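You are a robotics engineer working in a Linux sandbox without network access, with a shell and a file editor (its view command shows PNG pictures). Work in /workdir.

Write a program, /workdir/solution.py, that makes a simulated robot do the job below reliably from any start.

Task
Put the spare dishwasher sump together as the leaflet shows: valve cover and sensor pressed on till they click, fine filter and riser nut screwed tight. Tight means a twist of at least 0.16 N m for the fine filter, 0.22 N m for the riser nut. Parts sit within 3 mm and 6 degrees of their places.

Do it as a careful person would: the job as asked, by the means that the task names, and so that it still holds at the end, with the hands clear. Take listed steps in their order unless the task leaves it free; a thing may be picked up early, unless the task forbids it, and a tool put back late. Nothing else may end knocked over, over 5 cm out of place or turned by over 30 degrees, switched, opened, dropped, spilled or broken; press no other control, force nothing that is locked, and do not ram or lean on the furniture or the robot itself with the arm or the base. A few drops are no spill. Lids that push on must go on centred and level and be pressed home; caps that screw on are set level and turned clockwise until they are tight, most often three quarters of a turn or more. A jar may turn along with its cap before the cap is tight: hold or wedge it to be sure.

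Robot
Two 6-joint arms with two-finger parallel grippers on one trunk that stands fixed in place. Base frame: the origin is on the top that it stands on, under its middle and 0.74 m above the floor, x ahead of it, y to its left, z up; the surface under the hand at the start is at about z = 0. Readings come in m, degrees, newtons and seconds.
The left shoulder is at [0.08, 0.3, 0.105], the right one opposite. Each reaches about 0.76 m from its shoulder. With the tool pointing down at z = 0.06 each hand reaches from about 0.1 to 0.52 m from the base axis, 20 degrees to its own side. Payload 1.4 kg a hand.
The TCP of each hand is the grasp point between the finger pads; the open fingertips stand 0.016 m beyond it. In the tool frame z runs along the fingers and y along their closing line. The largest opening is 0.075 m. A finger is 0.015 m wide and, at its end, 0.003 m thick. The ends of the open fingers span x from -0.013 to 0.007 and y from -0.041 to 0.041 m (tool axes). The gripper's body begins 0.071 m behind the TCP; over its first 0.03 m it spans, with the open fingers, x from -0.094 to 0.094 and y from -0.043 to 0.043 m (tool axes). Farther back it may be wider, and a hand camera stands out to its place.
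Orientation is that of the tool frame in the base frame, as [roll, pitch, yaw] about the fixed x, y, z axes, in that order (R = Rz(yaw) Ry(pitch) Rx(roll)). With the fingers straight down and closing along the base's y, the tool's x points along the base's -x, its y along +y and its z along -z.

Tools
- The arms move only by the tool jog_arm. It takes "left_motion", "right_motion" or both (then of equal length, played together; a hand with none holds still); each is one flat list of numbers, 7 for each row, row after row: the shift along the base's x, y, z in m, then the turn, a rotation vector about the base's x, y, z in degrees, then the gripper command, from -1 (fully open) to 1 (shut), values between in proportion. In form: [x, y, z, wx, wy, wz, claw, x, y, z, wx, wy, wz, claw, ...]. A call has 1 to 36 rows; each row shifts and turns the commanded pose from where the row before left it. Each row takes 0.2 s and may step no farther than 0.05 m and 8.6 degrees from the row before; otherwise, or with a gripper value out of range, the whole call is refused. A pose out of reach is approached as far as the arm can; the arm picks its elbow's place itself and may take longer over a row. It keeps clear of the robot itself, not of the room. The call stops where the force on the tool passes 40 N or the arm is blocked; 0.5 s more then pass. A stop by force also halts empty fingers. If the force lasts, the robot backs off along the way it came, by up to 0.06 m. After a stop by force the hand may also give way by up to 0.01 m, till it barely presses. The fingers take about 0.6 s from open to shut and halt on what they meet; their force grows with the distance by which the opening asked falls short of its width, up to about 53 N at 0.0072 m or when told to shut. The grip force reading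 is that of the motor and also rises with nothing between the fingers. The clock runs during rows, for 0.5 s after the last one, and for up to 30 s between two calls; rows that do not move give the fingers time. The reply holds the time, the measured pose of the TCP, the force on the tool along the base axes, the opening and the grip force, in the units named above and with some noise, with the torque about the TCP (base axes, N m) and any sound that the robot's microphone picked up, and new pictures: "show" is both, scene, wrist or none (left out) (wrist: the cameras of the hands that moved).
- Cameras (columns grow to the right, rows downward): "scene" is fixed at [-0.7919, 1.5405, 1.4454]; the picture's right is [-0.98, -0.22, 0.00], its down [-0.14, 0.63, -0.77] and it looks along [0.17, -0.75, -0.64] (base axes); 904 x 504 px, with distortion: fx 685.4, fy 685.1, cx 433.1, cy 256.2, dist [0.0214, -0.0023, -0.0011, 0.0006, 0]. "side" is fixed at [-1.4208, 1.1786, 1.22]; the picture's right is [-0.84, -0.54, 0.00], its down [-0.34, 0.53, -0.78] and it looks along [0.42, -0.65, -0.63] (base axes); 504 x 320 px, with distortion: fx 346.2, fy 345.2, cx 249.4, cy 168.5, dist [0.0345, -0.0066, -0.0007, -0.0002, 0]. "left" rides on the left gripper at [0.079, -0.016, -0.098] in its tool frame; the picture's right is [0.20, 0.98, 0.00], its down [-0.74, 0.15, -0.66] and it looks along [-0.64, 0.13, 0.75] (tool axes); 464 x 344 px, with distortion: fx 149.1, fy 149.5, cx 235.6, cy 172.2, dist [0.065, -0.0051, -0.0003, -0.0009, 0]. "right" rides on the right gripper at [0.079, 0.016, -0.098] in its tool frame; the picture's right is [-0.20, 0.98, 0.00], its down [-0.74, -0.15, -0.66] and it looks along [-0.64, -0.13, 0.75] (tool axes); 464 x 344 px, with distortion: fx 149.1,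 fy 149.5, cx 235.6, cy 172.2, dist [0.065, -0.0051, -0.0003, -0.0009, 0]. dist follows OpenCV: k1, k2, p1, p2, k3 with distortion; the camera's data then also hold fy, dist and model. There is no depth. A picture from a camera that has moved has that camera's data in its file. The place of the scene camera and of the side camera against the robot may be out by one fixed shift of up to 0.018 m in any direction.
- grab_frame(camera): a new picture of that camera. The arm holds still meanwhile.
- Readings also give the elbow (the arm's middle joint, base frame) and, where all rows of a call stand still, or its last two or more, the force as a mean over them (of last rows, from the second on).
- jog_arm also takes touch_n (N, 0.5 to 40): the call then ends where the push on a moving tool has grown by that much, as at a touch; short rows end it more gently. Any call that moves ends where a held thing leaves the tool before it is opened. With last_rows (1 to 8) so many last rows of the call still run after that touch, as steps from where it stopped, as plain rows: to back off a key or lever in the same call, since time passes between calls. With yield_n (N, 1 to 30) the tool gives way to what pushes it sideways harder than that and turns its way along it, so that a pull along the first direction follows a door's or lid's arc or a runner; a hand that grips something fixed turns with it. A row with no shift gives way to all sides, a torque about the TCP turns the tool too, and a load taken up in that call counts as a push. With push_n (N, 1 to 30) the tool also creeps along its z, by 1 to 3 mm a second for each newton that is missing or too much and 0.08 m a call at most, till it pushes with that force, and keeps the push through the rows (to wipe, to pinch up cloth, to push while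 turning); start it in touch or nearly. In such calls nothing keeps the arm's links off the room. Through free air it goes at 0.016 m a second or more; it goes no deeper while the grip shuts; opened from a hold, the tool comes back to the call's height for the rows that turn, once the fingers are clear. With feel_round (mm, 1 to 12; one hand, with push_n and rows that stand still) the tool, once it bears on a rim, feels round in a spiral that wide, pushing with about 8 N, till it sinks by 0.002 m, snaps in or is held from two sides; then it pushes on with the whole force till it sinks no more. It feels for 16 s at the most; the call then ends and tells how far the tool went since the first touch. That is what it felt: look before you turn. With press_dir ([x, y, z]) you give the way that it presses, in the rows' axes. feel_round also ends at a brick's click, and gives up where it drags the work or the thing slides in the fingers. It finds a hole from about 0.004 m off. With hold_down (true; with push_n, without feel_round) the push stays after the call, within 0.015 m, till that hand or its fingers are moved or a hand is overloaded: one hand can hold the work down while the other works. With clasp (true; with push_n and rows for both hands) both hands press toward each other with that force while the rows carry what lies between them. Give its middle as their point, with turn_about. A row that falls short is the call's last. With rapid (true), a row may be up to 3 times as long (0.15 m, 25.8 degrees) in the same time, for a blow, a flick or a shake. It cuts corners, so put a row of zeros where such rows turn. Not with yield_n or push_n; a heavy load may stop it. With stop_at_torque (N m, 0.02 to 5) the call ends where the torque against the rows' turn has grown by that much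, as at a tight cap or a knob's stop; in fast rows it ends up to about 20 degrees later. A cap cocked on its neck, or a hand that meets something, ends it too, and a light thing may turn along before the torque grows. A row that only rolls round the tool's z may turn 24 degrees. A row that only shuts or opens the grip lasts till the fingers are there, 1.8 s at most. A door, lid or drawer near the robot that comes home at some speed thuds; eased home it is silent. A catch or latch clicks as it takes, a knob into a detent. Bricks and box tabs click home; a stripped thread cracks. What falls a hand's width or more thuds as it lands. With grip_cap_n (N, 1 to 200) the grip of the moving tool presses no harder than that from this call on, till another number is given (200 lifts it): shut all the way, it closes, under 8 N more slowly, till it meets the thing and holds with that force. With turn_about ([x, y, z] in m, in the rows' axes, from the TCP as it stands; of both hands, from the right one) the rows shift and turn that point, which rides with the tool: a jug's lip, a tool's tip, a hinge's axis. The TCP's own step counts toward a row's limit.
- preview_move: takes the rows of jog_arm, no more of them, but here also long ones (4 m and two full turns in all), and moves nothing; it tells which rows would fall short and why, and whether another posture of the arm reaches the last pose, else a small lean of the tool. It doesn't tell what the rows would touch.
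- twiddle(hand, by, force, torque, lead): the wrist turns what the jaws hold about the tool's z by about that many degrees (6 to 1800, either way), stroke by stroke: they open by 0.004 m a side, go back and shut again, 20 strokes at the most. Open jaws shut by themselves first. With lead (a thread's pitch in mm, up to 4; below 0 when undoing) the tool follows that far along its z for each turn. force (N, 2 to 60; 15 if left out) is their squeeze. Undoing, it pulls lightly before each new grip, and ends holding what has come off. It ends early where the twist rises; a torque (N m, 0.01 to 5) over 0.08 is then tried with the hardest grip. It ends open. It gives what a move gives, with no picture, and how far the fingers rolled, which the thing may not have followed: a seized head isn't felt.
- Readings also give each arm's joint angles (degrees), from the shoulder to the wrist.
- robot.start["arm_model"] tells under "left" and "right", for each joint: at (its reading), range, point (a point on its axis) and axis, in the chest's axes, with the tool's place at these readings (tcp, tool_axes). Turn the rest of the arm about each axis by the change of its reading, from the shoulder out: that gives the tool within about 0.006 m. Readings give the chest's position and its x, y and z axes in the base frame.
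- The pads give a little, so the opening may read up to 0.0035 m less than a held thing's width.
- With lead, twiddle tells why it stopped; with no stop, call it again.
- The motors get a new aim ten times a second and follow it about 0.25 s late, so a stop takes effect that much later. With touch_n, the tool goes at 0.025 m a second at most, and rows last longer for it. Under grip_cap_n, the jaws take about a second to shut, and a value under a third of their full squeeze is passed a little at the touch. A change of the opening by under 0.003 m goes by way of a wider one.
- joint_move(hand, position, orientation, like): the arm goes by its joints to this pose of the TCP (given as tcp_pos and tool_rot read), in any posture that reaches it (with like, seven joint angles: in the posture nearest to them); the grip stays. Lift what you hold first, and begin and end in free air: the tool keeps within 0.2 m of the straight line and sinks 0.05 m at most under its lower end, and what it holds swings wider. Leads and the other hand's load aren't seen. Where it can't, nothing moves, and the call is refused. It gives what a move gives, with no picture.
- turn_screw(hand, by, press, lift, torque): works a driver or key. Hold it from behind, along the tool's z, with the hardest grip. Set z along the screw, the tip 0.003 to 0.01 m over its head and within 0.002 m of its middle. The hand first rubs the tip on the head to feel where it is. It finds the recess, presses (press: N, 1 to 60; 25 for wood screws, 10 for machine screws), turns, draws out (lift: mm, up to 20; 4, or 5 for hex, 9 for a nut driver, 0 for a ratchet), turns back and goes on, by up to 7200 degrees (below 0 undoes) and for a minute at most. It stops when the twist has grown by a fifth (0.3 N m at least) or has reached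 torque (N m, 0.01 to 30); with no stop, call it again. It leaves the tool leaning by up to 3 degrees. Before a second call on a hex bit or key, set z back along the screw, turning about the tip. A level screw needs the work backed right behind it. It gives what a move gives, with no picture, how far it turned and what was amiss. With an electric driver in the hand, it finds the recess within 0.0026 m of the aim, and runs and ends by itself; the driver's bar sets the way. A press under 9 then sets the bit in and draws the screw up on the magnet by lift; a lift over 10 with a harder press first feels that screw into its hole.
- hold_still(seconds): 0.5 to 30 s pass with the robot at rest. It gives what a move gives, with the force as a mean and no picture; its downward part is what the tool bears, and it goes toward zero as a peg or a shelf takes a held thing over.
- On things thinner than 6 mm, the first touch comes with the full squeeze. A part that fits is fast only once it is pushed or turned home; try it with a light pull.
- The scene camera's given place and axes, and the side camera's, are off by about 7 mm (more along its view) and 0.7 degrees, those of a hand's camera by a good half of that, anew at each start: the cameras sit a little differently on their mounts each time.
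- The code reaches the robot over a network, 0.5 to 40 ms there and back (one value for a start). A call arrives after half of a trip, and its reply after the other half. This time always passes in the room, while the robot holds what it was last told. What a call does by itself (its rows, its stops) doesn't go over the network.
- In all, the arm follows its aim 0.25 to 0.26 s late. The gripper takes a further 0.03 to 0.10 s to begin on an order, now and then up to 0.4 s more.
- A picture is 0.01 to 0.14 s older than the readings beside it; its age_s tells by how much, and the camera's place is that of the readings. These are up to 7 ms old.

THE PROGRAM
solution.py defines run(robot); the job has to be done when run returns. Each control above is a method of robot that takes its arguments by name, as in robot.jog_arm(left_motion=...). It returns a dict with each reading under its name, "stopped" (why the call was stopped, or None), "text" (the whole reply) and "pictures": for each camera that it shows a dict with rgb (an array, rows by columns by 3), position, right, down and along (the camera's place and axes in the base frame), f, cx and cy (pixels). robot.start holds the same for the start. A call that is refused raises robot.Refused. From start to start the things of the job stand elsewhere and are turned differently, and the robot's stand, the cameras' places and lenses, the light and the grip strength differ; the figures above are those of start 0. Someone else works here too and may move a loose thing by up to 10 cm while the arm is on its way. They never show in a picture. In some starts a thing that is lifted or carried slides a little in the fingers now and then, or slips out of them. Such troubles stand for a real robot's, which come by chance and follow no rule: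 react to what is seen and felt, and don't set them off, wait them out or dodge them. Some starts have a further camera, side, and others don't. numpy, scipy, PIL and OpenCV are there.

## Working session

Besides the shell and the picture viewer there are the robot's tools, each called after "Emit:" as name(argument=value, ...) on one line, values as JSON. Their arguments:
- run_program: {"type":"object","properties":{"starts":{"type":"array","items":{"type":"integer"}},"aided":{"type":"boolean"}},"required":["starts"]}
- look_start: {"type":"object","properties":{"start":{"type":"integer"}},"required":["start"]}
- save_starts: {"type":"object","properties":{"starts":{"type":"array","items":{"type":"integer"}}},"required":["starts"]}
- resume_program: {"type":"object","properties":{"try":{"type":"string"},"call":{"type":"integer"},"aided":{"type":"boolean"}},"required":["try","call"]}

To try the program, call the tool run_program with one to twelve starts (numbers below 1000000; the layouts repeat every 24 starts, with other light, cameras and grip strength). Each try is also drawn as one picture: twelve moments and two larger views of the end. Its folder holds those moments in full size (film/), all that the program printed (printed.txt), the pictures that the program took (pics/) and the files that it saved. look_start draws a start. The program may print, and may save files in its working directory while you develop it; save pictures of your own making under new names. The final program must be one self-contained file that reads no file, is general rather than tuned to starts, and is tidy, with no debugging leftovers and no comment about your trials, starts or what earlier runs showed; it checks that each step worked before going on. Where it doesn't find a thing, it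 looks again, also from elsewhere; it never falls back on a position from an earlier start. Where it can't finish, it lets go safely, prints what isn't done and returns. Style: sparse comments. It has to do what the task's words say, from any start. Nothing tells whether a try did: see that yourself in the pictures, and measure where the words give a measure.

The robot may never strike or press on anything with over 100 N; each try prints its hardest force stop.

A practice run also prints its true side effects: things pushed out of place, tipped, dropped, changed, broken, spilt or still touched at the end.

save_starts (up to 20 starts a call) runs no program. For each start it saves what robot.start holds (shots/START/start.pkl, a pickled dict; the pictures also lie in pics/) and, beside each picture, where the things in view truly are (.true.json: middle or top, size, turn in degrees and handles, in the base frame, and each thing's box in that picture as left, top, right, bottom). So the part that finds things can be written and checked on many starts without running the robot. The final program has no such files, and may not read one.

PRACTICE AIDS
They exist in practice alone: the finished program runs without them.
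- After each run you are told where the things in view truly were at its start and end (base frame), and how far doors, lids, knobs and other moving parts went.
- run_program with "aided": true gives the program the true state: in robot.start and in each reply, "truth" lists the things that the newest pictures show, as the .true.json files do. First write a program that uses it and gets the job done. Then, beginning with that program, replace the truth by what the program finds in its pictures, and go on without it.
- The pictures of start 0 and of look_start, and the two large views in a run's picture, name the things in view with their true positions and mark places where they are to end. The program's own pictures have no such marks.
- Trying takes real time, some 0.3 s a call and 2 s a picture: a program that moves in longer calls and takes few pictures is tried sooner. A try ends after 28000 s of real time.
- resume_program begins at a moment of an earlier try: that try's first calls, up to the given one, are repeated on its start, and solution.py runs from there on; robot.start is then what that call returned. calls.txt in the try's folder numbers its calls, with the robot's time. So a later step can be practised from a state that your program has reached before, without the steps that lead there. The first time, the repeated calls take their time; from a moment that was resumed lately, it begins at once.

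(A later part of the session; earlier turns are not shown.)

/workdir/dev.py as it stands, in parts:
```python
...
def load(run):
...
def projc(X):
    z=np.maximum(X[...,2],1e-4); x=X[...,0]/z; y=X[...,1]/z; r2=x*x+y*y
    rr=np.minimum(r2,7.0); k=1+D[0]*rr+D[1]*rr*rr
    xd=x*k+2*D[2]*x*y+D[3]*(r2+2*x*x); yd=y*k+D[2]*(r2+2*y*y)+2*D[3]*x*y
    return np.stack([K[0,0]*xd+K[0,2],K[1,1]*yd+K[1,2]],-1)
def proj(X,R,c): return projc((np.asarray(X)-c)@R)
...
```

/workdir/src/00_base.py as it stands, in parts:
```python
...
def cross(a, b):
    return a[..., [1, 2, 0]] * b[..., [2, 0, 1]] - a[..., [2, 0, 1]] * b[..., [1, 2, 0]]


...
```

```bash
cd /workdir && cat sfm.py && cat fitarm.py && cat fitarm2.py && cat grip1.py
```

```text
from dev import *
from scipy.optimize import least_squares
from scipy import sparse
X0,X1,Y0,Y1=-0.1,0.62,-0.7,0.75
def woodmask(rgb):
    f=cv2.GaussianBlur(rgb.astype(np.float32),(0,0),1.0)+4
    a=np.log(f[...,0]/f[...,1]); b=np.log(f[...,1]/f[...,2])
    m=(a>0.25)&(a<0.95)&(b>0.12)&(b<0.9)&(a<2.2*b+0.1)&(b<1.35*a)&(f[...,0]>30)
    return cv2.erode(m.astype(np.uint8),np.ones((5,5),np.uint8))
def grain(v,res):
    xs=np.arange(X0,X1,res); ys=np.arange(Y0,Y1,res)
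    G=np.stack(np.broadcast_arrays(xs[:,None],ys[None,:],0.),-1).astype(np.float32)
    Xc=(G-v['c'].astype(np.float32))@v['R'].astype(np.float32)
    uv=projc(Xc).astype(np.float32)
    d=np.linalg.norm(Xc,axis=-1)
    m=cv2.remap(v['wood'],uv[...,0],uv[...,1],cv2.INTER_NEAREST)*(Xc[...,2]>0.02)*(Xc[...,2]*d/v['c'][2]/149<0.0045)
    m=m.astype(np.float32)
    g=cv2.remap(v['log'],uv[...,0],uv[...,1],cv2.INTER_CUBIC)
    bl=lambda s: cv2.GaussianBlur(g*m,(0,0),s/res)/(cv2.GaussianBlur(m,(0,0),s/res)+1e-4)
    return (bl(0.0012)-bl(0.005))*m,m
def match(V,res,half,reach,pairs=None,thr=0.6):
    O=[grain(v,res) for v in V]; h=int(half/res); r=int(np.ceil(reach/res)); out=[]
    full=[cv2.blur(m,(2*h+1,2*h+1))[::h,::h]>0.93 for g,m in O]
    for i in range(len(V)):
        js=sorted(range(len(V)),key=lambda j:-(full[i]&full[j]).sum())
        js=[j for j in js if j!=i]
        js=js[:4]+js[4:30:3]
        for j in js:
            cells=np.argwhere(full[i]&full[j])*h
            if len(cells)>40: cells=cells[np.random.choice(len(cells),40,replace=False)]
            for a,b in cells:
                if min(a,b)<h+r or a+h+r+1>O[i][0].shape[0] or b+h+r+1>O[i][0].shape[1]: continue
                t=O[i][0][a-h:a+h+1,b-h:b+h+1]; s=cv2.matchTemplate(O[j][0][a-h-r:a+h+r+1,b-h-r:b+h+r+1],t,cv2.TM_CCOEFF_NORMED)
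                y,x=np.unravel_index(s.argmax(),s.shape)
                if s[y,x]<thr or min(x,y)==0 or max(x,y)==2*r: continue
                n=s[y-1:y+2,x-1:x+2]; g=np.array([n[2,1]-n[0,1],n[1,2]-n[1,0]])/2
                Hxy=(n[2,2]+n[0,0]-n[0,2]-n[2,0])/4
                H=-np.array([[n[2,1]+n[0,1]-2*n[1,1],Hxy],[Hxy,n[1,2]+n[1,0]-2*n[1,1]]])
                w,U=np.linalg.eigh(H)
                if w[0]<1e-4: continue
                d=np.linalg.solve(H,g)
                if np.abs(d).max()>1.2: continue
                P=np.array([X0+a*res,Y0+b*res,0]); Q=P+np.r_[(np.array([y-r,x-r])+d)*res,0]
                W=(U*np.sqrt(w/res**2/max(1-s[y,x],0.05))).T
                out.append((i,j,(P-V[i]['c'])@V[i]['R'],(Q-V[j]['c'])@V[j]['R'],W,s[y,x]))
    return [np.array(x) for x in zip(*out)]
def ground(R,c,d):
    w=np.einsum('nij,nj->ni',R,d); return c[:,:2]-w[:,:2]*(c[:,2:]/w[:,2:])
def solve_free(V,M,scale):
    I,Jx,A,B,W,sc=M; n=len(V)
    R0=np.array([v['R0'] for v in V]); c0=np.array([v['c0'] for v in V])
    def poses(x):
        x=x.reshape(n,6); return Rot.from_rotvec(x[:,3:]).as_matrix()@R0,c0+x[:,:3]
    x=np.array([np.r_[v['c']-v['c0'],rvec(v['R']@v['R0'].T)] for v in V]).ravel()
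    pw=np.tile([1/0.01]*3+[1/0.06]*3,n)
    def res(x):
        R,c=poses(x); return np.einsum('nij,nj->ni',W,ground(R[I],c[I],A)-ground(R[Jx],c[Jx],B))
    for it in range(25):
        R,c=poses(x); gi=ground(R[I],c[I],A); gj=ground(R[Jx],c[Jx],B)
        hs=(np.mean(c0[:,2])/np.mean(c[:,2]))
        e=np.einsum('nij,nj->ni',W,gi-gj); s=scale*max(1,8*0.7**it)
        w=1/np.sqrt(1+(e*e).sum(1)/s**2)/0.15
        rows=[];cols=[];vals=[]
        for k in range(6):
            dx=np.zeros((n,6)); dx[:,k]=1e-6; R1,c1=poses(x+dx.ravel())
            for idx,g0,d,sg in ((I,gi,A,1),(Jx,gj,B,-1)):
                de=sg*np.einsum('nij,nj->ni',W,(ground(R1[idx],c1[idx],d)-g0)/1e-6)
                if k==2: de=de-e/np.mean(c[:,2])/2
                de=de*w[:,None]
                rows.append(np.arange(2*len(I)));cols.append(np.repeat(idx*6+k,2));vals.append(de.ravel())
        Jm=sparse.csr_matrix((np.concatenate(vals),(np.concatenate(rows),np.concatenate(cols))),shape=(2*len(I),6*n))
        H=(Jm.T@Jm).toarray()+np.diag(pw**2); g=Jm.T@(e*w[:,None]).ravel()+pw**2*x
        x=x-np.linalg.solve(H,g)
    R,c=poses(x)
    for k,v in enumerate(V): v['R']=R[k]; v['c']=c[k]; v['n']=int(((I==k)|(Jx==k))[np.linalg.norm(e,axis=1)<scale*2].sum())
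    print('matches',len(I),'med mm',1000*np.median(np.linalg.norm(gi-gj,axis=1)),'med e',np.median(np.linalg.norm(e,axis=1)),'inl',np.mean(np.linalg.norm(e,axis=1)<2*scale),'h',np.mean(c[:,2]-c0[:,2]))
def prep(V):
    for v in V:
        v['R0']=v['R'].copy(); v['c0']=v['c'].copy(); v['wood']=woodmask(v['rgb'])
        v['log']=np.log(v['rgb'][...,:2].astype(np.float32).mean(-1)+6)
if __name__=='__main__':
    import sys,time
    L,V=load(sys.argv[1]); prep(V); t=time.time()
    for res,half,reach,sc in ((0.002,0.024,0.03,1.0),(0.0015,0.018,0.008,0.4),(0.001,0.014,0.003,0.3),(0.001,0.014,0.003,0.3)):
        M=match(V,res,half,reach); solve_free(V,M,sc); print(time.time()-t)
    for k,v in enumerate(V): print(k,v['h'][0],v['n'],np.degrees(v['q']).round(),(1000*(v['c']-v['c0'])).round(1),np.degrees(rvec(v['R']@v['R0'].T)).round(2))
    pickle.dump(V,open(f'runs/{sys.argv[1]}/V.pkl','wb'))
from dev import *
import sys
from scipy.optimize import least_squares
def gravity(ch,q):
    p,R,P,A=ch.fk(q)
    coms=[(P[1]+P[2])/2,(P[2]+P[3])/2,(P[3]+P[4])/2,P[5],P[5]+R[:,2]*0.05]; m=[1.4,1.0,0.45,0.4,0.7]
    t=np.zeros(6)
    for j in range(1,6):
        for k in range(j-1,5): t[j]+=A[j]@np.cross(coms[k]-P[j],[0,0,-9.81*m[k]])
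    return t
for run in (sys.argv[1:] if __name__=="__main__" else []):
  V=pickle.load(open(f'runs/{run}/V.pkl','rb')); S=V[0]['r']
  for h in ('left',):
    ch=Chain(S,h); W=[v for v in V if v['h']==h and v['n']>100]
    for v in W:
        p,R,P,A=ch.fk(v['q']); v['P']=P; v['A']=A; v['g']=gravity(ch,v['q'])
    for a,b in zip(W[1:],W[:-1]): a['dir']=np.sign(a['q']-b['q'])*(np.abs(a['q']-b['q'])>0.02)+b.get('dir',0)*(np.abs(a['q']-b['q'])<=0.02)
    W[0]['dir']=np.zeros(6)
    def design(v,kinds):
        cols=[]; Jq=np.r_[np.cross(v['A'],v['c0']-v['P']).T,v['A'].T]; pri=[]
        def twist(Rf,o): return np.block([[Rf,np.cross(Rf.T,v['c0']-o).T],[np.zeros((3,3)),Rf]])
        if 'q' in kinds: cols.append(Jq); pri+=[0.1]*6
        if 'm' in kinds: cols.append(twist(v['T'],v['c0'])); pri+=[0.005]*3+[0.007]*3
        if 'b' in kinds: cols.append(twist(np.eye(3),np.array([0.06,0.3,0]))); pri+=[0.01]*3+[0.02]*3
        if 's' in kinds: cols.append(np.r_[v['c0']-[0.06,0.3,0],0,0,0][:,None]); pri+=[0.02]
        if 'g' in kinds: cols.append((Jq*v['g'])[:,1:4]); pri+=[0.01]*3
        if 'd' in kinds: cols.append(Jq*v['dir']); pri+=[0.01]*6
        if 'k' in kinds: cols.append(Jq*(v['q']-np.radians([20,10,95,75,90,0]))); pri+=[0.02]*6
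        return np.hstack(cols),np.array(pri)
    y=np.array([np.r_[v['c']-v['c0'],rvec(v['R']@v['R0'].T)] for v in W])
    for kinds in ('qmbs','qmbsg','qmbsd','qmbsk','qmbsgd'):
        A=np.array([design(v,kinds)[0] for v in W]); pri=design(W[0],kinds)[1]
        w=np.array([1/0.0005]*3+[1/0.002]*3)
        Aw=(A*w[None,:,None]).reshape(-1,A.shape[2]); x=np.linalg.solve(Aw.T@Aw+np.diag(pri**-2.),Aw.T@(y*w).ravel())
        e=y-A@x
        print(run,kinds,'rms mm',1000*e[:,:3].std(0),'deg',np.degrees(e[:,3:].std(0)))
        print('   dq',np.degrees(x[:6]).round(2),'mount',(1000*x[6:9]).round(1),np.degrees(x[9:12]).round(2),'base',(1000*x[12:15]).round(1),np.degrees(x[15:18]).round(2),'s',x[18].round(4),'rest',np.degrees(x[19:]).round(3))
from dev import *
import sys
from fitarm import gravity
import sfm
from scipy import sparse
def T4(R,p):
    T=np.eye(4); T[:3,:3]=R; T[:3,3]=p; return T
def tw(x): return T4(rodr(x[3:]),x[:3])
def fit(V,M,free_f=False,sag=True,sv=(0.0004,0.0012),verbose=True):
    I,Jx,A,B,W,sc=M; n=len(V); S=V[0]['r']; ch={h:Chain(S,h) for h in ('left','right')}
    for v in V:
        p,R,_,_=ch[v['h']].fk(v['q']); v['F']=np.linalg.inv(T4(R,p))@T4(v['T'],v['p']); v['g']=gravity(ch[v['h']],v['q'])
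        v['M']=np.linalg.inv(T4(v['T'],v['p']))@T4(v['R0'],v['c0'])
    NP=21
    pri=np.r_[[0.06]*6,[0.004]*3,[0.012]*3,[0.005]*3,[0.006]*3,[0.005 if sag else 1e-7]*3]
    def cam(v,th):
        q=v['q']+th[:6]; q[1:4]+=th[18:21]*v['g'][1:4]
        p,R,_,_=ch[v['h']].fk(q); O=T4(np.eye(3),[0.06,0.3 if v['h']=='left' else -0.3,0])
        Mm=T4(rodr(th[15:18])@v['M'][:3,:3],v['M'][:3,3]+th[12:15])
        return O@tw(th[6:12])@np.linalg.inv(O)@T4(R,p)@v['F']@Mm
    x=np.zeros(2*NP+1+6*n); pw=1/np.r_[pri,pri,0.02 if free_f else 1e-8,np.tile([sv[0]]*3+[sv[1]]*3,n)]
    for it in range(14):
        C=[];G=np.zeros((6*n+1,len(x))); G[-1,2*NP]=1
        for k,v in enumerate(V):
            o=0 if v['h']=='left' else NP; th=x[o:o+NP]; T=cam(v,th)
            for j in range(NP):
                t=th.copy(); t[j]+=1e-6; T1=cam(v,t); G[6*k:6*k+6,o+j]=np.r_[T1[:3,3]-T[:3,3],rvec(T1[:3,:3]@T[:3,:3].T)]/1e-6
            d=x[2*NP+1+6*k:][:6]; G[6*k:6*k+6,2*NP+1+6*k:2*NP+7+6*k]=np.eye(6)
            C.append(T4(rodr(d[3:])@T[:3,:3],T[:3,3]+d[:3]))
        C=np.array(C); R=C[:,:3,:3]; c=C[:,:3,3]
        def resid(R,c,f):
            s=np.array([1,1,1+f]); gi=sfm.ground(R[I],c[I],A*s); gj=sfm.ground(R[Jx],c[Jx],B*s)
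            return np.einsum('nij,nj->ni',W,gi-gj)*(0.22/((c[I,2]+c[Jx,2])/2))[:,None]*((c0[I]+c0[Jx])/2/0.22)[:,None]
        c0=np.array([v['c0'][2] for v in V])
        e=resid(R,c,x[2*NP]); s=0.3*max(1,60*0.5**it); w=1/np.sqrt(1+(e*e).sum(1)/s**2)/0.5/(s/0.3)
        rows=[];cols=[];vals=[]
        for k in range(6):
            d=np.zeros(6); d[k]=1e-6; R1=rodr(d[3:])@R; c1=c+d[:3]; sc_=np.array([1,1,1+x[2*NP]])
            for idx,dd,sg in ((I,A,1),(Jx,B,-1)):
                de=sg*np.einsum('nij,nj->ni',W,sfm.ground(R1[idx],c1[idx],dd*sc_)-sfm.ground(R[idx],c[idx],dd*sc_))/1e-6
                if k==2: de=de-e/(c[I,2]+c[Jx,2])[:,None]
                rows.append(np.arange(2*len(I)));cols.append(np.repeat(idx*6+k,2));vals.append((de*w[:,None]).ravel())
        de=(resid(R,c,x[2*NP]+1e-6)-e)/1e-6
        rows.append(np.arange(2*len(I)));cols.append(np.full(2*len(I),6*n));vals.append((de*w[:,None]).ravel())
        Jm=sparse.csr_matrix((np.concatenate(vals),(np.concatenate(rows),np.concatenate(cols))),shape=(2*len(I),6*n+1))
        H=G.T@(Jm.T@Jm).toarray()@G+np.diag(pw**2); g=G.T@(Jm.T@(e*w[:,None]).ravel())+pw**2*x
        x=x-np.linalg.solve(H,g)
    sd=np.sqrt(np.diag(np.linalg.inv(H)))
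    for k,v in enumerate(V): v['R']=R[k]; v['c']=c[k]
    if verbose:
      for o,h in ((0,'L'),(NP,'R')):
        t=x[o:o+NP]; print(h,'dq',np.degrees(t[:6]).round(1),'base',(1000*t[6:9]).round(1),np.degrees(t[9:12]).round(2),'mount',(1000*t[12:15]).round(1),np.degrees(t[15:18]).round(2),'sag',np.degrees(t[18:]).round(2))
      d=x[2*NP+1:].reshape(n,6); print('   f',x[2*NP].round(4),'res',(1000*d[:,:3].std(0)).round(2),np.degrees(d[:,3:].std(0)).round(3),'e',np.median(np.linalg.norm(e,axis=1)).round(3))
    return x,sd
if __name__=='__main__':
    for run in sys.argv[1:]:
        V,M=pickle.load(open(f'runs/{run}/VM.pkl','rb')); print(run); x,sd=fit(V,M,True)
    print('sd',np.degrees(sd[:6]).round(2),1000*sd[6:9].round(4),np.degrees(sd[9:12]).round(2),1000*sd[12:15].round(4),np.degrees(sd[15:21]).round(2),sd[42])
from dev import *
from scipy.optimize import least_squares
D_=pickle.load(open('grip.pkl','rb')); keys=list(D_)

d=D_[3,'left']; uvz=lambda q: np.array([379.5-(q[0]+.5)/4,329.5-(q[1]+.5)/4])
def at(q,ax,val):
    w=d['R']@rays(uvz(q)); return 1000*(d['p']+w*(val-d['p'][ax])/w[ax])
r1=at((750,296),2,-0.068); r2=at((520,365),2,-0.062); print(r1,r2)
p0=dict(xfA=5,xfB=5.5,t1A=23.7,t1B=25.1,z1A=-50,z1B=-55,t2A=7.5,t2B=7.5,z2A=-13.5,z2B=-13.5,t3A=2.4,t3B=2.4,x4A=-10,x5A=-29,x6A=-45,x4B=-10,x5B=-29,x6B=-45,t0A=24.5,t0B=25.2,zA=-70.4,zB=-63.4,zr=r1[2],xr=r1[0],zc=r2[2],xc=r2[0],zA2=-70.4,zB2=-63.4,yc=0.5)
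names=list(p0); a0=np.array([p0[k] for k in names],float)
def segs(a,w):
    p=dict(zip(names,a)); h=w*500; S=[]
    for sg,f in ((1,'A'),(-1,'B')):
        xf=p['xf'+f]
        O0=(xf,sg*(h+p['t0'+f]),p['z'+f]); O1=(xf,sg*(h+p['t1'+f]),p['z1'+f]); O2=(xf,sg*(h+p['t2'+f]),p['z2'+f]); O3=(xf,sg*(h+p['t3'+f]),15)
        hh=h+p['yc']; I0=(p['x4'+f],sg*hh,11); I1=(p['x5'+f],sg*hh,-13); I2=(p['x6'+f],sg*hh,-38)
        for A,B,n in ((O0,O1,5),(O1,O2,10),(O2,O3,8),(I0,I1,10),(I1,I2,8)): S.append((A,B,n,-sg) )
        if w>0.07: S.append(((-20,O0[1],p['z'+f+'2']),O0,6,-sg))
    if w>0.07:
        S.append(((p['xr'],0,p['zr']),(p['xr'],-32,p['zr']),8,1))
        S.append(((p['xc'],h-19,p['zc']),(p['xc'],h-32,p['zc']),4,1))
    return S
def model(a,w):
    P=[];T=[]
    for A,B,n,sg in segs(a,w):
        A=np.array(A,float);B=np.array(B,float); t=np.linspace(0.15,0.85,n)[:,None]; P.append(A+(B-A)*t); T.append(np.tile(sg*(B-A)/np.linalg.norm(B-A),(n,1)))
    return np.vstack(P)/1000,np.vstack(T)
def view(k,a,m,w):
    d=D_[k]; P,T=model(a,w)
    if k[1]=='right': P=P*[1,-1,1]; T=-T*[1,-1,1]
    R=rodr(m[3:])@d['R']; c=d['p']+m[:3]
    uv=proj(P,R,c); t=proj(P+T*1e-4,R,c)-uv; t/=np.linalg.norm(t,axis=1)[:,None]
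    return uv,np.stack([-t[:,1],t[:,0]],1)
x=np.r_[a0,np.zeros(6*len(keys))]; NA=len(a0)
uv,n=view(keys[0],a0,np.zeros(6),0.075); g=D_[keys[0]]['ims'][0][0].mean(-1).astype(np.float32)
sgn=np.sign((samp(g,(uv+4*n)[None])-samp(g,(uv-4*n)[None])).mean()); print('sgn',sgn, (np.sign(samp(g,(uv+4*n)[None])-samp(g,(uv-4*n)[None]))*sgn).mean())
for reach in (7,4,2,1.5,1.5):
    obs=[]
    for j,k in enumerate(keys):
        for ii,(im,w) in enumerate(D_[k]['ims'][:3]):
            if k==(1,'right') and ii: continue
            uv,n=view(k,x[:NA],x[NA+6*j:][:6],w); o,s=edges(im.mean(-1).astype(np.float32),uv,n,reach,sgn)
            obs.append((j,k,w,uv+o[:,None]*n,n,np.clip(s/25,0,1)))
    def res(x):
        r=[(x[:NA]-a0)/3,x[NA:]/np.tile([0.0004,0.002,0.001,0.0008,0.0008,0.006],len(keys))]
        for j,k,w,q,n,wt in obs:
            uv,_=view(k,x[:NA],x[NA+6*j:][:6],w); r.append(((uv-q)*n).sum(1)*wt/0.4)
        return np.concatenate(r)
    r=least_squares(res,x,loss='cauchy',x_scale=np.r_[np.ones(NA),np.full(6*len(keys),1e-3)],max_nfev=8); x=r.x; print(reach,np.median(np.abs(r.fun[NA+72:]))*0.4)
print({k:round(float(v),2) for k,v in zip(names,x[:NA])})
for j,k in enumerate(keys):
    m=x[NA+6*j:][:6]; d=D_[k]; print(k,(m[:3]*1000).round(2),np.degrees(m[3:]).round(2),'total',(1000*(d['p']+m[:3]-d['p0'])).round(1),np.degrees(rvec(rodr(m[3:])@d['R']@d['R0'].T)).round(2))
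ims=[]
for j in (0,):
    k=keys[j]; im,f=zoomgrid(D_[k]['ims'][0][0],(50,120,420,300),4,0); uv,n=view(k,x[:NA],x[NA+6*j:][:6],0.0749)
    for q in uv: cv2.circle(im,tuple((f(*q)*16).astype(int)),24,(0,0,255),-1,cv2.LINE_AA,4)
    ims.append(im)
cv2.imwrite('v/a.png',np.vstack(ims))

for A,B,n,sg in segs(x[:NA],0.0749): print(np.round(A if sg<0 else B,1).tolist(),np.round(B if sg<0 else A,1).tolist())
```

View /workdir/start0/pics/000_scene.png

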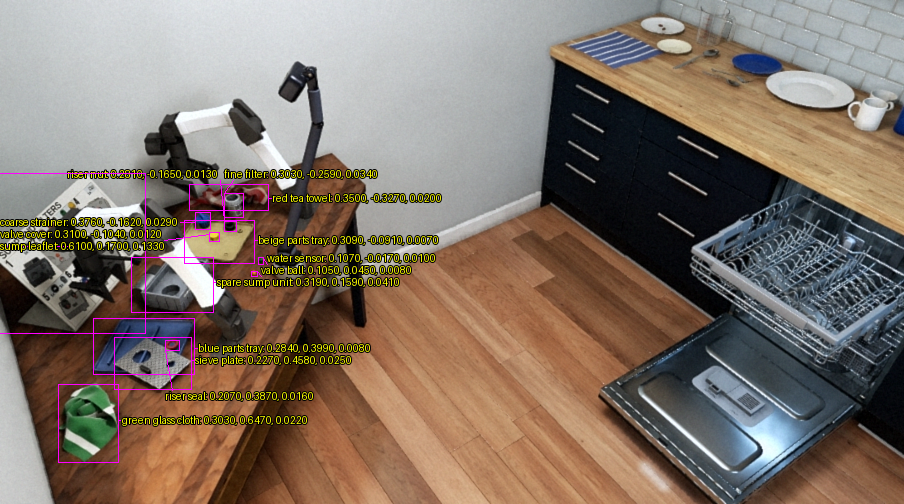

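```bash
cd /workdir && ls runs runs/005_start0 runs/005_start0/pics | head -100; ls v; cat shots/0/*.true.json | head -c 3000
```

```text
runs:
002_start1
004_start0
005_start0
005_start8
006_start0
006_start1
006_start2
006_start3
006_start5
006_start7

runs/005_start0:
V.pkl
calls.txt
film
film.png
log.pkl
pics
printed.txt
solution.py

runs/005_start0/pics:
000_left.json
000_left.png
000_right.json
000_right.png
000_scene.json
000_scene.png
000_side.json
000_side.png
044_left.json
044_left.png
046_left.json
046_left.png
047_left.json
047_left.png
048_left.json
048_left.png
050_left.json
050_left.png
051_left.json
051_left.png
052_left.json
052_left.png
054_left.json
054_left.png
055_left.json
055_left.png
056_left.json
056_left.png
058_left.json
058_left.png
059_left.json
059_left.png
060_left.json
060_left.png
062_left.json
062_left.png
063_left.json
063_left.png
064_left.json
064_left.png
066_left.json
066_left.png
067_left.json
067_left.png
068_left.json
068_left.png
070_left.json
070_left.png
071_left.json
071_left.png
072_left.json
072_left.png
073_left.json
073_left.png
075_left.json
075_left.png
076_left.json
076_left.png
077_left.json
077_left.png
079_left.json
079_left.png
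080_left.json
080_left.png
081_left.json
081_left.png
083_left.json
083_left.png
084_left.json
084_left.png
085_left.json
085_left.png
087_left.json
087_left.png
088_left.json
088_left.png
089_left.json
a.png
b.pngcat: 'shots/0/*.true.json': No such file or directory
```

```bash
cd /workdir && ls shots/0 shots/0/pics; python3 -c "
from dev import *
V=pickle.load(open('runs/005_start0/V.pkl','rb'))
for k,v in enumerate(V): print(k,v['h'][0],v['n'],v['c'].round(3),v['R'][:,2].round(2))
"; cat shots/0/pics/000_left.true.json | head -c 1500
```

```text
shots/0:
pics
start.pkl

shots/0/pics:
000_left.json
000_left.png
000_left.true.json
000_right.json
000_right.png
000_right.true.json
000_scene.json
000_scene.png
000_scene.true.json
000_side.json
000_side.png
000_side.true.json
0 l 1043 [0.318 0.283 0.215] [ 0.63  0.13 -0.77]
1 r 673 [ 0.323 -0.201  0.222] [ 0.65 -0.18 -0.74]
2 l 975 [0.312 0.247 0.22 ] [ 0.05 -0.67 -0.74]
3 l 890 [0.267 0.233 0.221] [ 0.37 -0.56 -0.74]
4 l 881 [0.237 0.199 0.222] [ 0.59 -0.3  -0.75]
5 l 479 [0.229 0.156 0.223] [ 0.65  0.03 -0.76]
6 l 847 [0.24  0.114 0.226] [ 0.54  0.35 -0.77]
7 l 1086 [0.272 0.082 0.227] [ 0.29  0.57 -0.77]
8 l 819 [0.319 0.072 0.229] [-0.05  0.63 -0.78]
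9 l 635 [0.268 0.116 0.213] [ 0.18  0.61 -0.78]
10 l 953 [0.219 0.155 0.211] [ 0.55  0.35 -0.76]
11 l 598 [0.207 0.212 0.208] [ 0.66 -0.08 -0.75]
12 l 1289 [0.238 0.264 0.205] [ 0.46 -0.48 -0.75]
13 l 838 [0.291 0.286 0.206] [ 0.05 -0.68 -0.73]
14 l 874 [0.302 0.197 0.209] [ 0.04 -0.68 -0.74]
15 l 718 [0.247 0.173 0.212] [ 0.45 -0.48 -0.75]
16 l 660 [0.222 0.121 0.213] [ 0.64 -0.08 -0.76]
17 l 1108 [0.232 0.061 0.215] [ 0.54  0.35 -0.77]
18 l 1397 [0.277 0.025 0.216] [ 0.18  0.61 -0.77]
19 l 649 [0.163 0.14  0.195] [ 0.75  0.15 -0.64]
20 l 827 [0.083 0.137 0.153] [ 0.89  0.16 -0.43]
21 l 1215 [0.053 0.133 0.202] [ 0.76 -0.1  -0.64]
22 l 1065 [0.09  0.087 0.166] [ 0.58 -0.29 -0.76]
23 l 840 [0.149 0.035 0.197] [ 0.58 -0.29 -0.76]
24 l 324 [0.239 0.03  0.181] [ 0.67 -0.22 -0.71]
25 l 1176 [0.243 0.119 0.263] [ 0.86 -0.16 -0.49]
26 l 624 [0.188 0.18  0.286] [ 0.86  0.14 -0.49]
27 l 967 [0.219 0.327 0.257] [ 0.65 -0.2  -0.74]
28 l 1164 [0.242 0.466 0.225] [ 0.47 -0.49 -0.74]
29 l 391 [0.165 0.436 0.215] [ 0.66  0.14 -0.74]
30 l 738 [0.276 0.414 0.216] [ 0.57  0.35 -0.75]
31 l 704 [0.319 0.38  0.209] [ 0.65 -0.2  -0.74]
32 l 794 [0.113 0.36  0.18 ] [ 0.7  -0.09 -0.71]
33 l 730 [0.162 0.308 0.218] [ 0.66 -0.06 -0.75]
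34 l 710 [0.253 0.144 0.22 ] [ 0.63  0.14 -0.76]
35 l 773 [0.25  0.142 0.218] [ 0.63  0.15 -0.76]
36 l 869 [0.25  0.142 0.218] [ 0.63  0.15 -0.76]
37 l 928 [0.25  0.143 0.219] [ 0.64  0.14 -0.76]
38 l 1052 [0.25  0.143 0.22 ] [ 0.64  0.14 -0.76]
39 l 473 [0.163 0.405 0.227] [ 0.66  0.15 -0.74]
40 r 366 [ 0.228 -0.12   0.216] [ 0.67  0.17 -0.72]
41 r 971 [ 0.245 -0.065  0.213] [ 0.53  0.53 -0.66]
42 r 714 [ 0.249 -0.024  0.195] [ 0.47  0.74 -0.48]
43 r 1165 [ 0.137 -0.018  0.215] [ 0.58  0.4  -0.71]
44 r 996 [ 0.125 -0.106  0.244] [ 0.7   0.07 -0.71]
45 r 544 [ 0.127 -0.211  0.249] [ 0.7   0.07 -0.71]
46 r 669 [ 0.227 -0.183  0.248] [ 0.68 -0.16 -0.72]
47 r 610 [ 0.274 -0.083  0.202] [ 0.74 -0.17 -0.65]
48 r 510 [ 0.262 -0.083  0.205] [ 0.44 -0.55 -0.71]
49 r 497 [ 0.274 -0.223  0.214] [ 0.3   0.59 -0.75]
50 r 412 [ 0.173 -0.362  0.213] [ 0.49  0.47 -0.74]
{"time_s": 0.0, "things": [{"name": "spare sump unit", "centre": [0.319, 0.159, 0.041], "size": [0.19, 0.204, 0.081], "yaw": -91.0, "tilt": 0, "foot_top_z": [0.0, 0.081], "box": [-14, -15, 215, 138]}, {"name": "valve ball", "centre": [0.105, 0.045, 0.008], "size": [0.016, 0.016, 0.016], "yaw": -162.0, "tilt": 0, "foot_top_z": [0.0, 0.016]}, {"name": "riser seal", "centre": [0.207, 0.387, 0.016], "size": [0.034, 0.034, 0.009], "yaw": -81.0, "tilt": 0, "foot_top_z": [0.012, 0.021]}, {"name": "sieve plate", "centre": [0.227, 0.458, 0.025], "size": [0.174, 0.114, 0.02], "yaw": 161.0, "tilt": 1, "foot_top_z": [0.013, 0.038], "box": [342, -14, 483, 112]}, {"name": "coarse strainer", "centre": [0.376, -0.162, 0.029], "size": [0.05, 0.05, 0.05], "yaw": 140.0, "tilt": 0, "foot_top_z": [0.004, 0.054]}, {"name": "valve cover", "centre": [0.31, -0.104, 0.012], "size": [0.03, 0.03, 0.016], "yaw": 136.0, "tilt": 0, "foot_top_z": [0.004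, 0.021]}, {"name": "water sensor", "centre": [0.107, -0.017, 0.01], "size": [0.016, 0.016, 0.019], "yaw": -61.0, "tilt": 0, "foot_top_z": [0.0, 0.019]}, {"name": "fine filter", "centre": [0.303, -0.259, 0.034], "size": [0.059, 0.059, 0.068], "yaw": -104.0, "tilt": 0, "foot_top_z": [0.0, 0.068]}, {"name": "riser nut", "centre": [0.281, -0.165, 0.013], "size": [0.038, 0.038, 0.018], "yaw": 38.0, "tilt": 0, "foot_top_z": [0.004, 0.022]}, {"name": "red tea towel", "centre": [0.35, -0.327, 0.02], "corners": [[0.236, -0.38, 0.001], [0.459, -0.361, 0.009], [0.485, 
```

```bash
cd /workdir && cat > view_crop.py <<'EOF'
from dev import *
def crop(v,P,half,px=480,gamma=0.75):
    """virtual camera looking at P, upright"""
    d=np.array(P)-v['c']; L=np.linalg.norm(d); z=d/L; x=np.cross(z,[0,0,1]); 
    if np.linalg.norm(x)<0.15: x=-v['R'][:,0]; x=x-z*(x@z)
    x/=np.linalg.norm(x); y=np.cross(z,x)
    s=(np.arange(px)-px/2+0.5)/px*2*half
    G=np.array(P)+s[None,:,None]*x+s[:,None,None]*y
    uv=proj(G,v['R'],v['c']).astype(np.float32)
    im=cv2.remap(v['rgb'],uv[...,0],uv[...,1],cv2.INTER_CUBIC)
    f=lambda Q: (lambda w:(np.stack([w@x,w@y],-1)/(w@z)[...,None]*L/(2*half)*px+px/2-0.5))(np.asarray(Q)-v['c'])
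    return np.ascontiguousarray((255*(im[...,::-1]/255.)**gamma).astype(np.uint8)),f
def grid(ims,cols):
    ims=list(ims)
    while len(ims)%cols: ims.append(np.zeros_like(ims[0]))
    return np.vstack([np.hstack(ims[i:i+cols]) for i in range(0,len(ims),cols)])
EOF
python3 -c "
from view_crop import *
V=pickle.load(open('runs/005_start0/V.pkl','rb'))
cv2.imwrite('v/a.png',grid([crop(V[k],[0.31,0.159,0.05],0.12,520)[0] for k in (2,5,8,11,20,24)],3))
"
```

```text
(no output)
```

View /workdir/v/a.png

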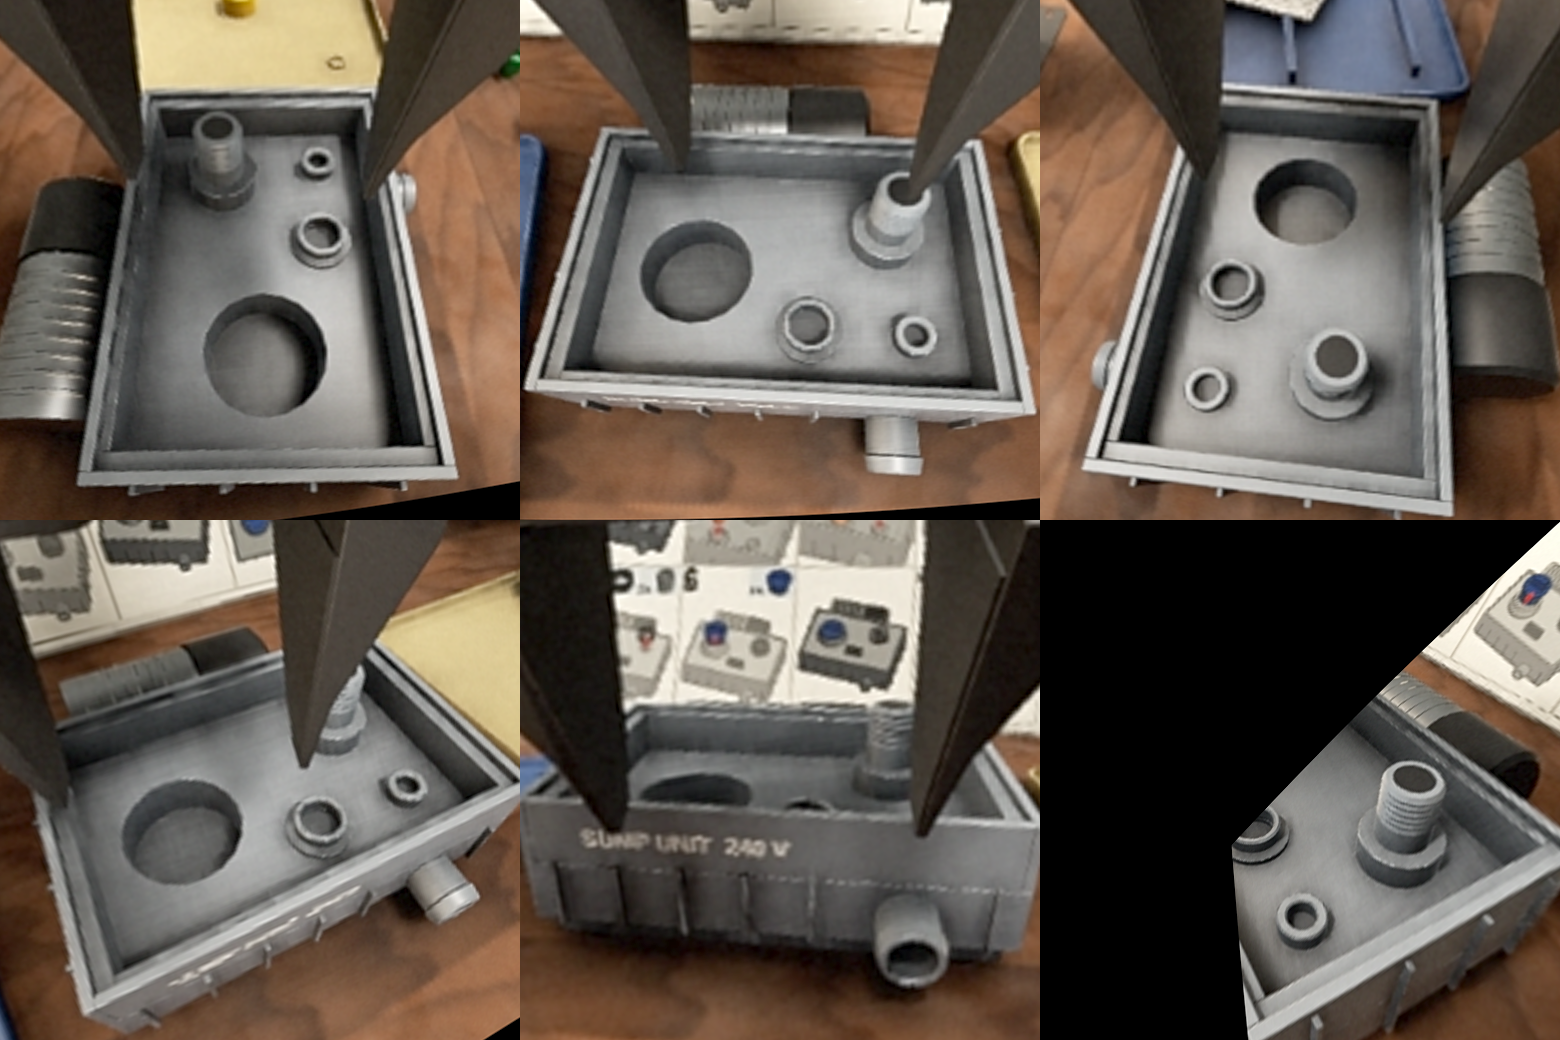

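```bash
cd /workdir && python3 -c "
from view_crop import *
V=pickle.load(open('runs/005_start0/V.pkl','rb'))
T={'ball':([0.105,0.045,0.008],0.02),'seal':([0.207,0.387,0.016],0.03),'strainer':([0.376,-0.162,0.029],0.045),'cover':([0.31,-0.104,0.012],0.028),'sensor':([0.107,-0.017,0.01],0.02),'filter':([0.303,-0.259,0.034],0.055),'nut':([0.281,-0.165,0.013],0.03),'plate':([0.227,0.458,0.025],0.11)}
ims=[]
for n,(P,h) in T.items():
    c=[]
    for k,v in enumerate(V):
        X=(np.array(P)-v['c'])@v['R']; uv=projc(X)
        if X[2]>0.03 and 25<uv[0]<440 and 20<uv[1]<150+(60 if 150<uv[0]<300 else 0): c.append((X[2],k))
    c.sort()
    for d,k in (c*4)[:4]:
        im=crop(V[k],P,h,200)[0]; cv2.putText(im,f'{n} {k}',(2,12),0,0.45,(0,0,255),1); ims.append(im)
cv2.imwrite('v/a.png',grid(ims,8))
"
```

```text
(no output)
```

View /workdir/v/a.png

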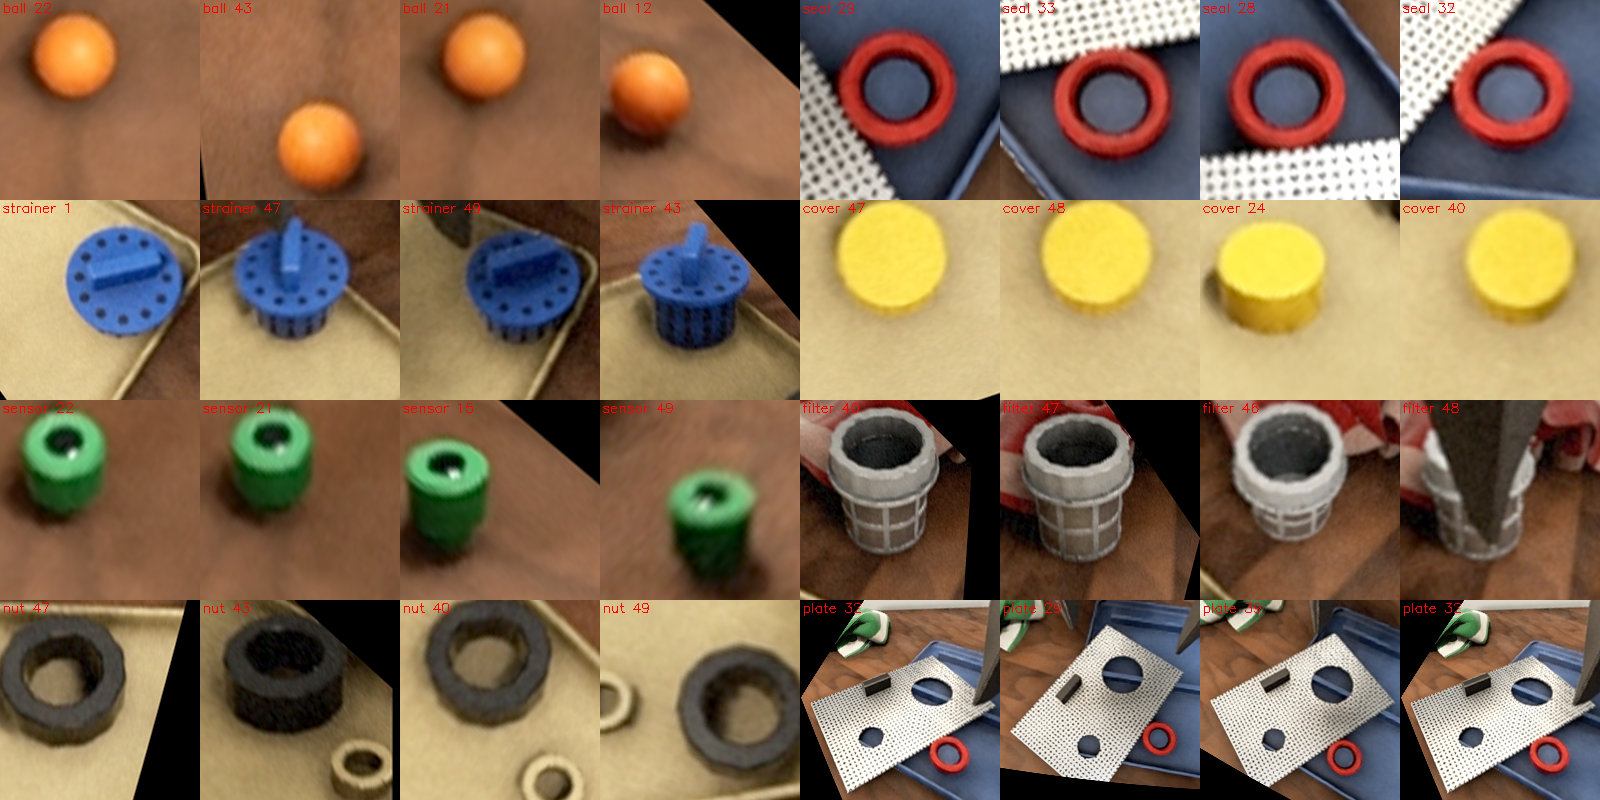

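```bash
cd /workdir && python3 -c "
from view_crop import *
L,V=load('006_start0')
W=[v for v in V if v['h']=='right'][-7:]
ims=[]
for v in W:
    r=v['r']; print(r['left_tcp_pos'],r['left_tool_rot'],r['left_grip_width'],v['c'])
    P=np.array(r['left_tcp_pos']); R=Rot.from_euler('xyz',r['left_tool_rot'],degrees=True).as_matrix()
    ims.append(cv2.resize((255*(v['rgb'][::-1,::-1,::-1]/255.)**0.6).astype(np.uint8),None,fx=1.15,fy=1.15))
cv2.imwrite('v/a.png',grid(ims,3))
print(L[0]['arm_model']['left'])
"
```

```text
[0.225, -0.0197, 0.1664] [-89.8, 30.0, -179.6] 0.0746 [ 0.2224 -0.0362  0.2474]
[0.2237, -0.022, 0.1645] [-89.9, 0.0, 179.7] 0.0746 [ 0.221  -0.0332  0.2478]
[0.2253, -0.0205, 0.1638] [-90.0, -0.1, -180.0] 0.003 [ 0.2218 -0.0344  0.247 ]
[0.2252, -0.0187, 0.1643] [-90.0, 29.7, -180.0] 0.003 [ 0.221  -0.0338  0.2465]
[0.2265, -0.0204, 0.1654] [-90.1, 60.1, 179.8] 0.003 [ 0.2212 -0.0342  0.2467]
[0.2246, -0.0207, 0.1668] [-90.0, -14.8, -180.0] 0.003 [ 0.2211 -0.0353  0.2475]
[0.2249, -0.0209, 0.1638] [-89.8, -15.0, 179.9] 0.0485 [ 0.2209 -0.0355  0.2479]
{'at': [0.36, 25.74, 0.0, 75.7, 79.97, 89.75, 0.28], 'range': [[-148.0, 173.0], [-88.0, 118.0], [0.0, 0.0], [2.0, 175.0], [-88.0, 88.0], [2.0, 178.0], [-118.0, 118.0]], 'point': [[0.06, 0.3, -0.0409], [0.08, 0.2999, 0.0], [0.08, 0.2999, 0.0], [0.1946, 0.2991, 0.2378], [0.4467, 0.2976, 0.2481], [0.4843, 0.2974, 0.1731], [0.444, 0.2975, 0.1388]], 'axis': [[0.0, 0.0, -1.0], [0.0062, 1.0, 0.0], [0.0, 0.0, 0.0], [0.0062, 1.0, 0.0], [0.0062, 1.0, 0.0], [0.9997, -0.0062, -0.0245], [0.0245, 0.0042, 0.9997]], 'slides': [False, False, False, False, False, False, False], 'tcp': [0.3968, 0.297, 0.0089], 'tool_axes': [[-0.9997, 0.0013, 0.0245], [0.0012, 1.0, -0.0042], [-0.0245, -0.0042, -0.9997]]}
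```

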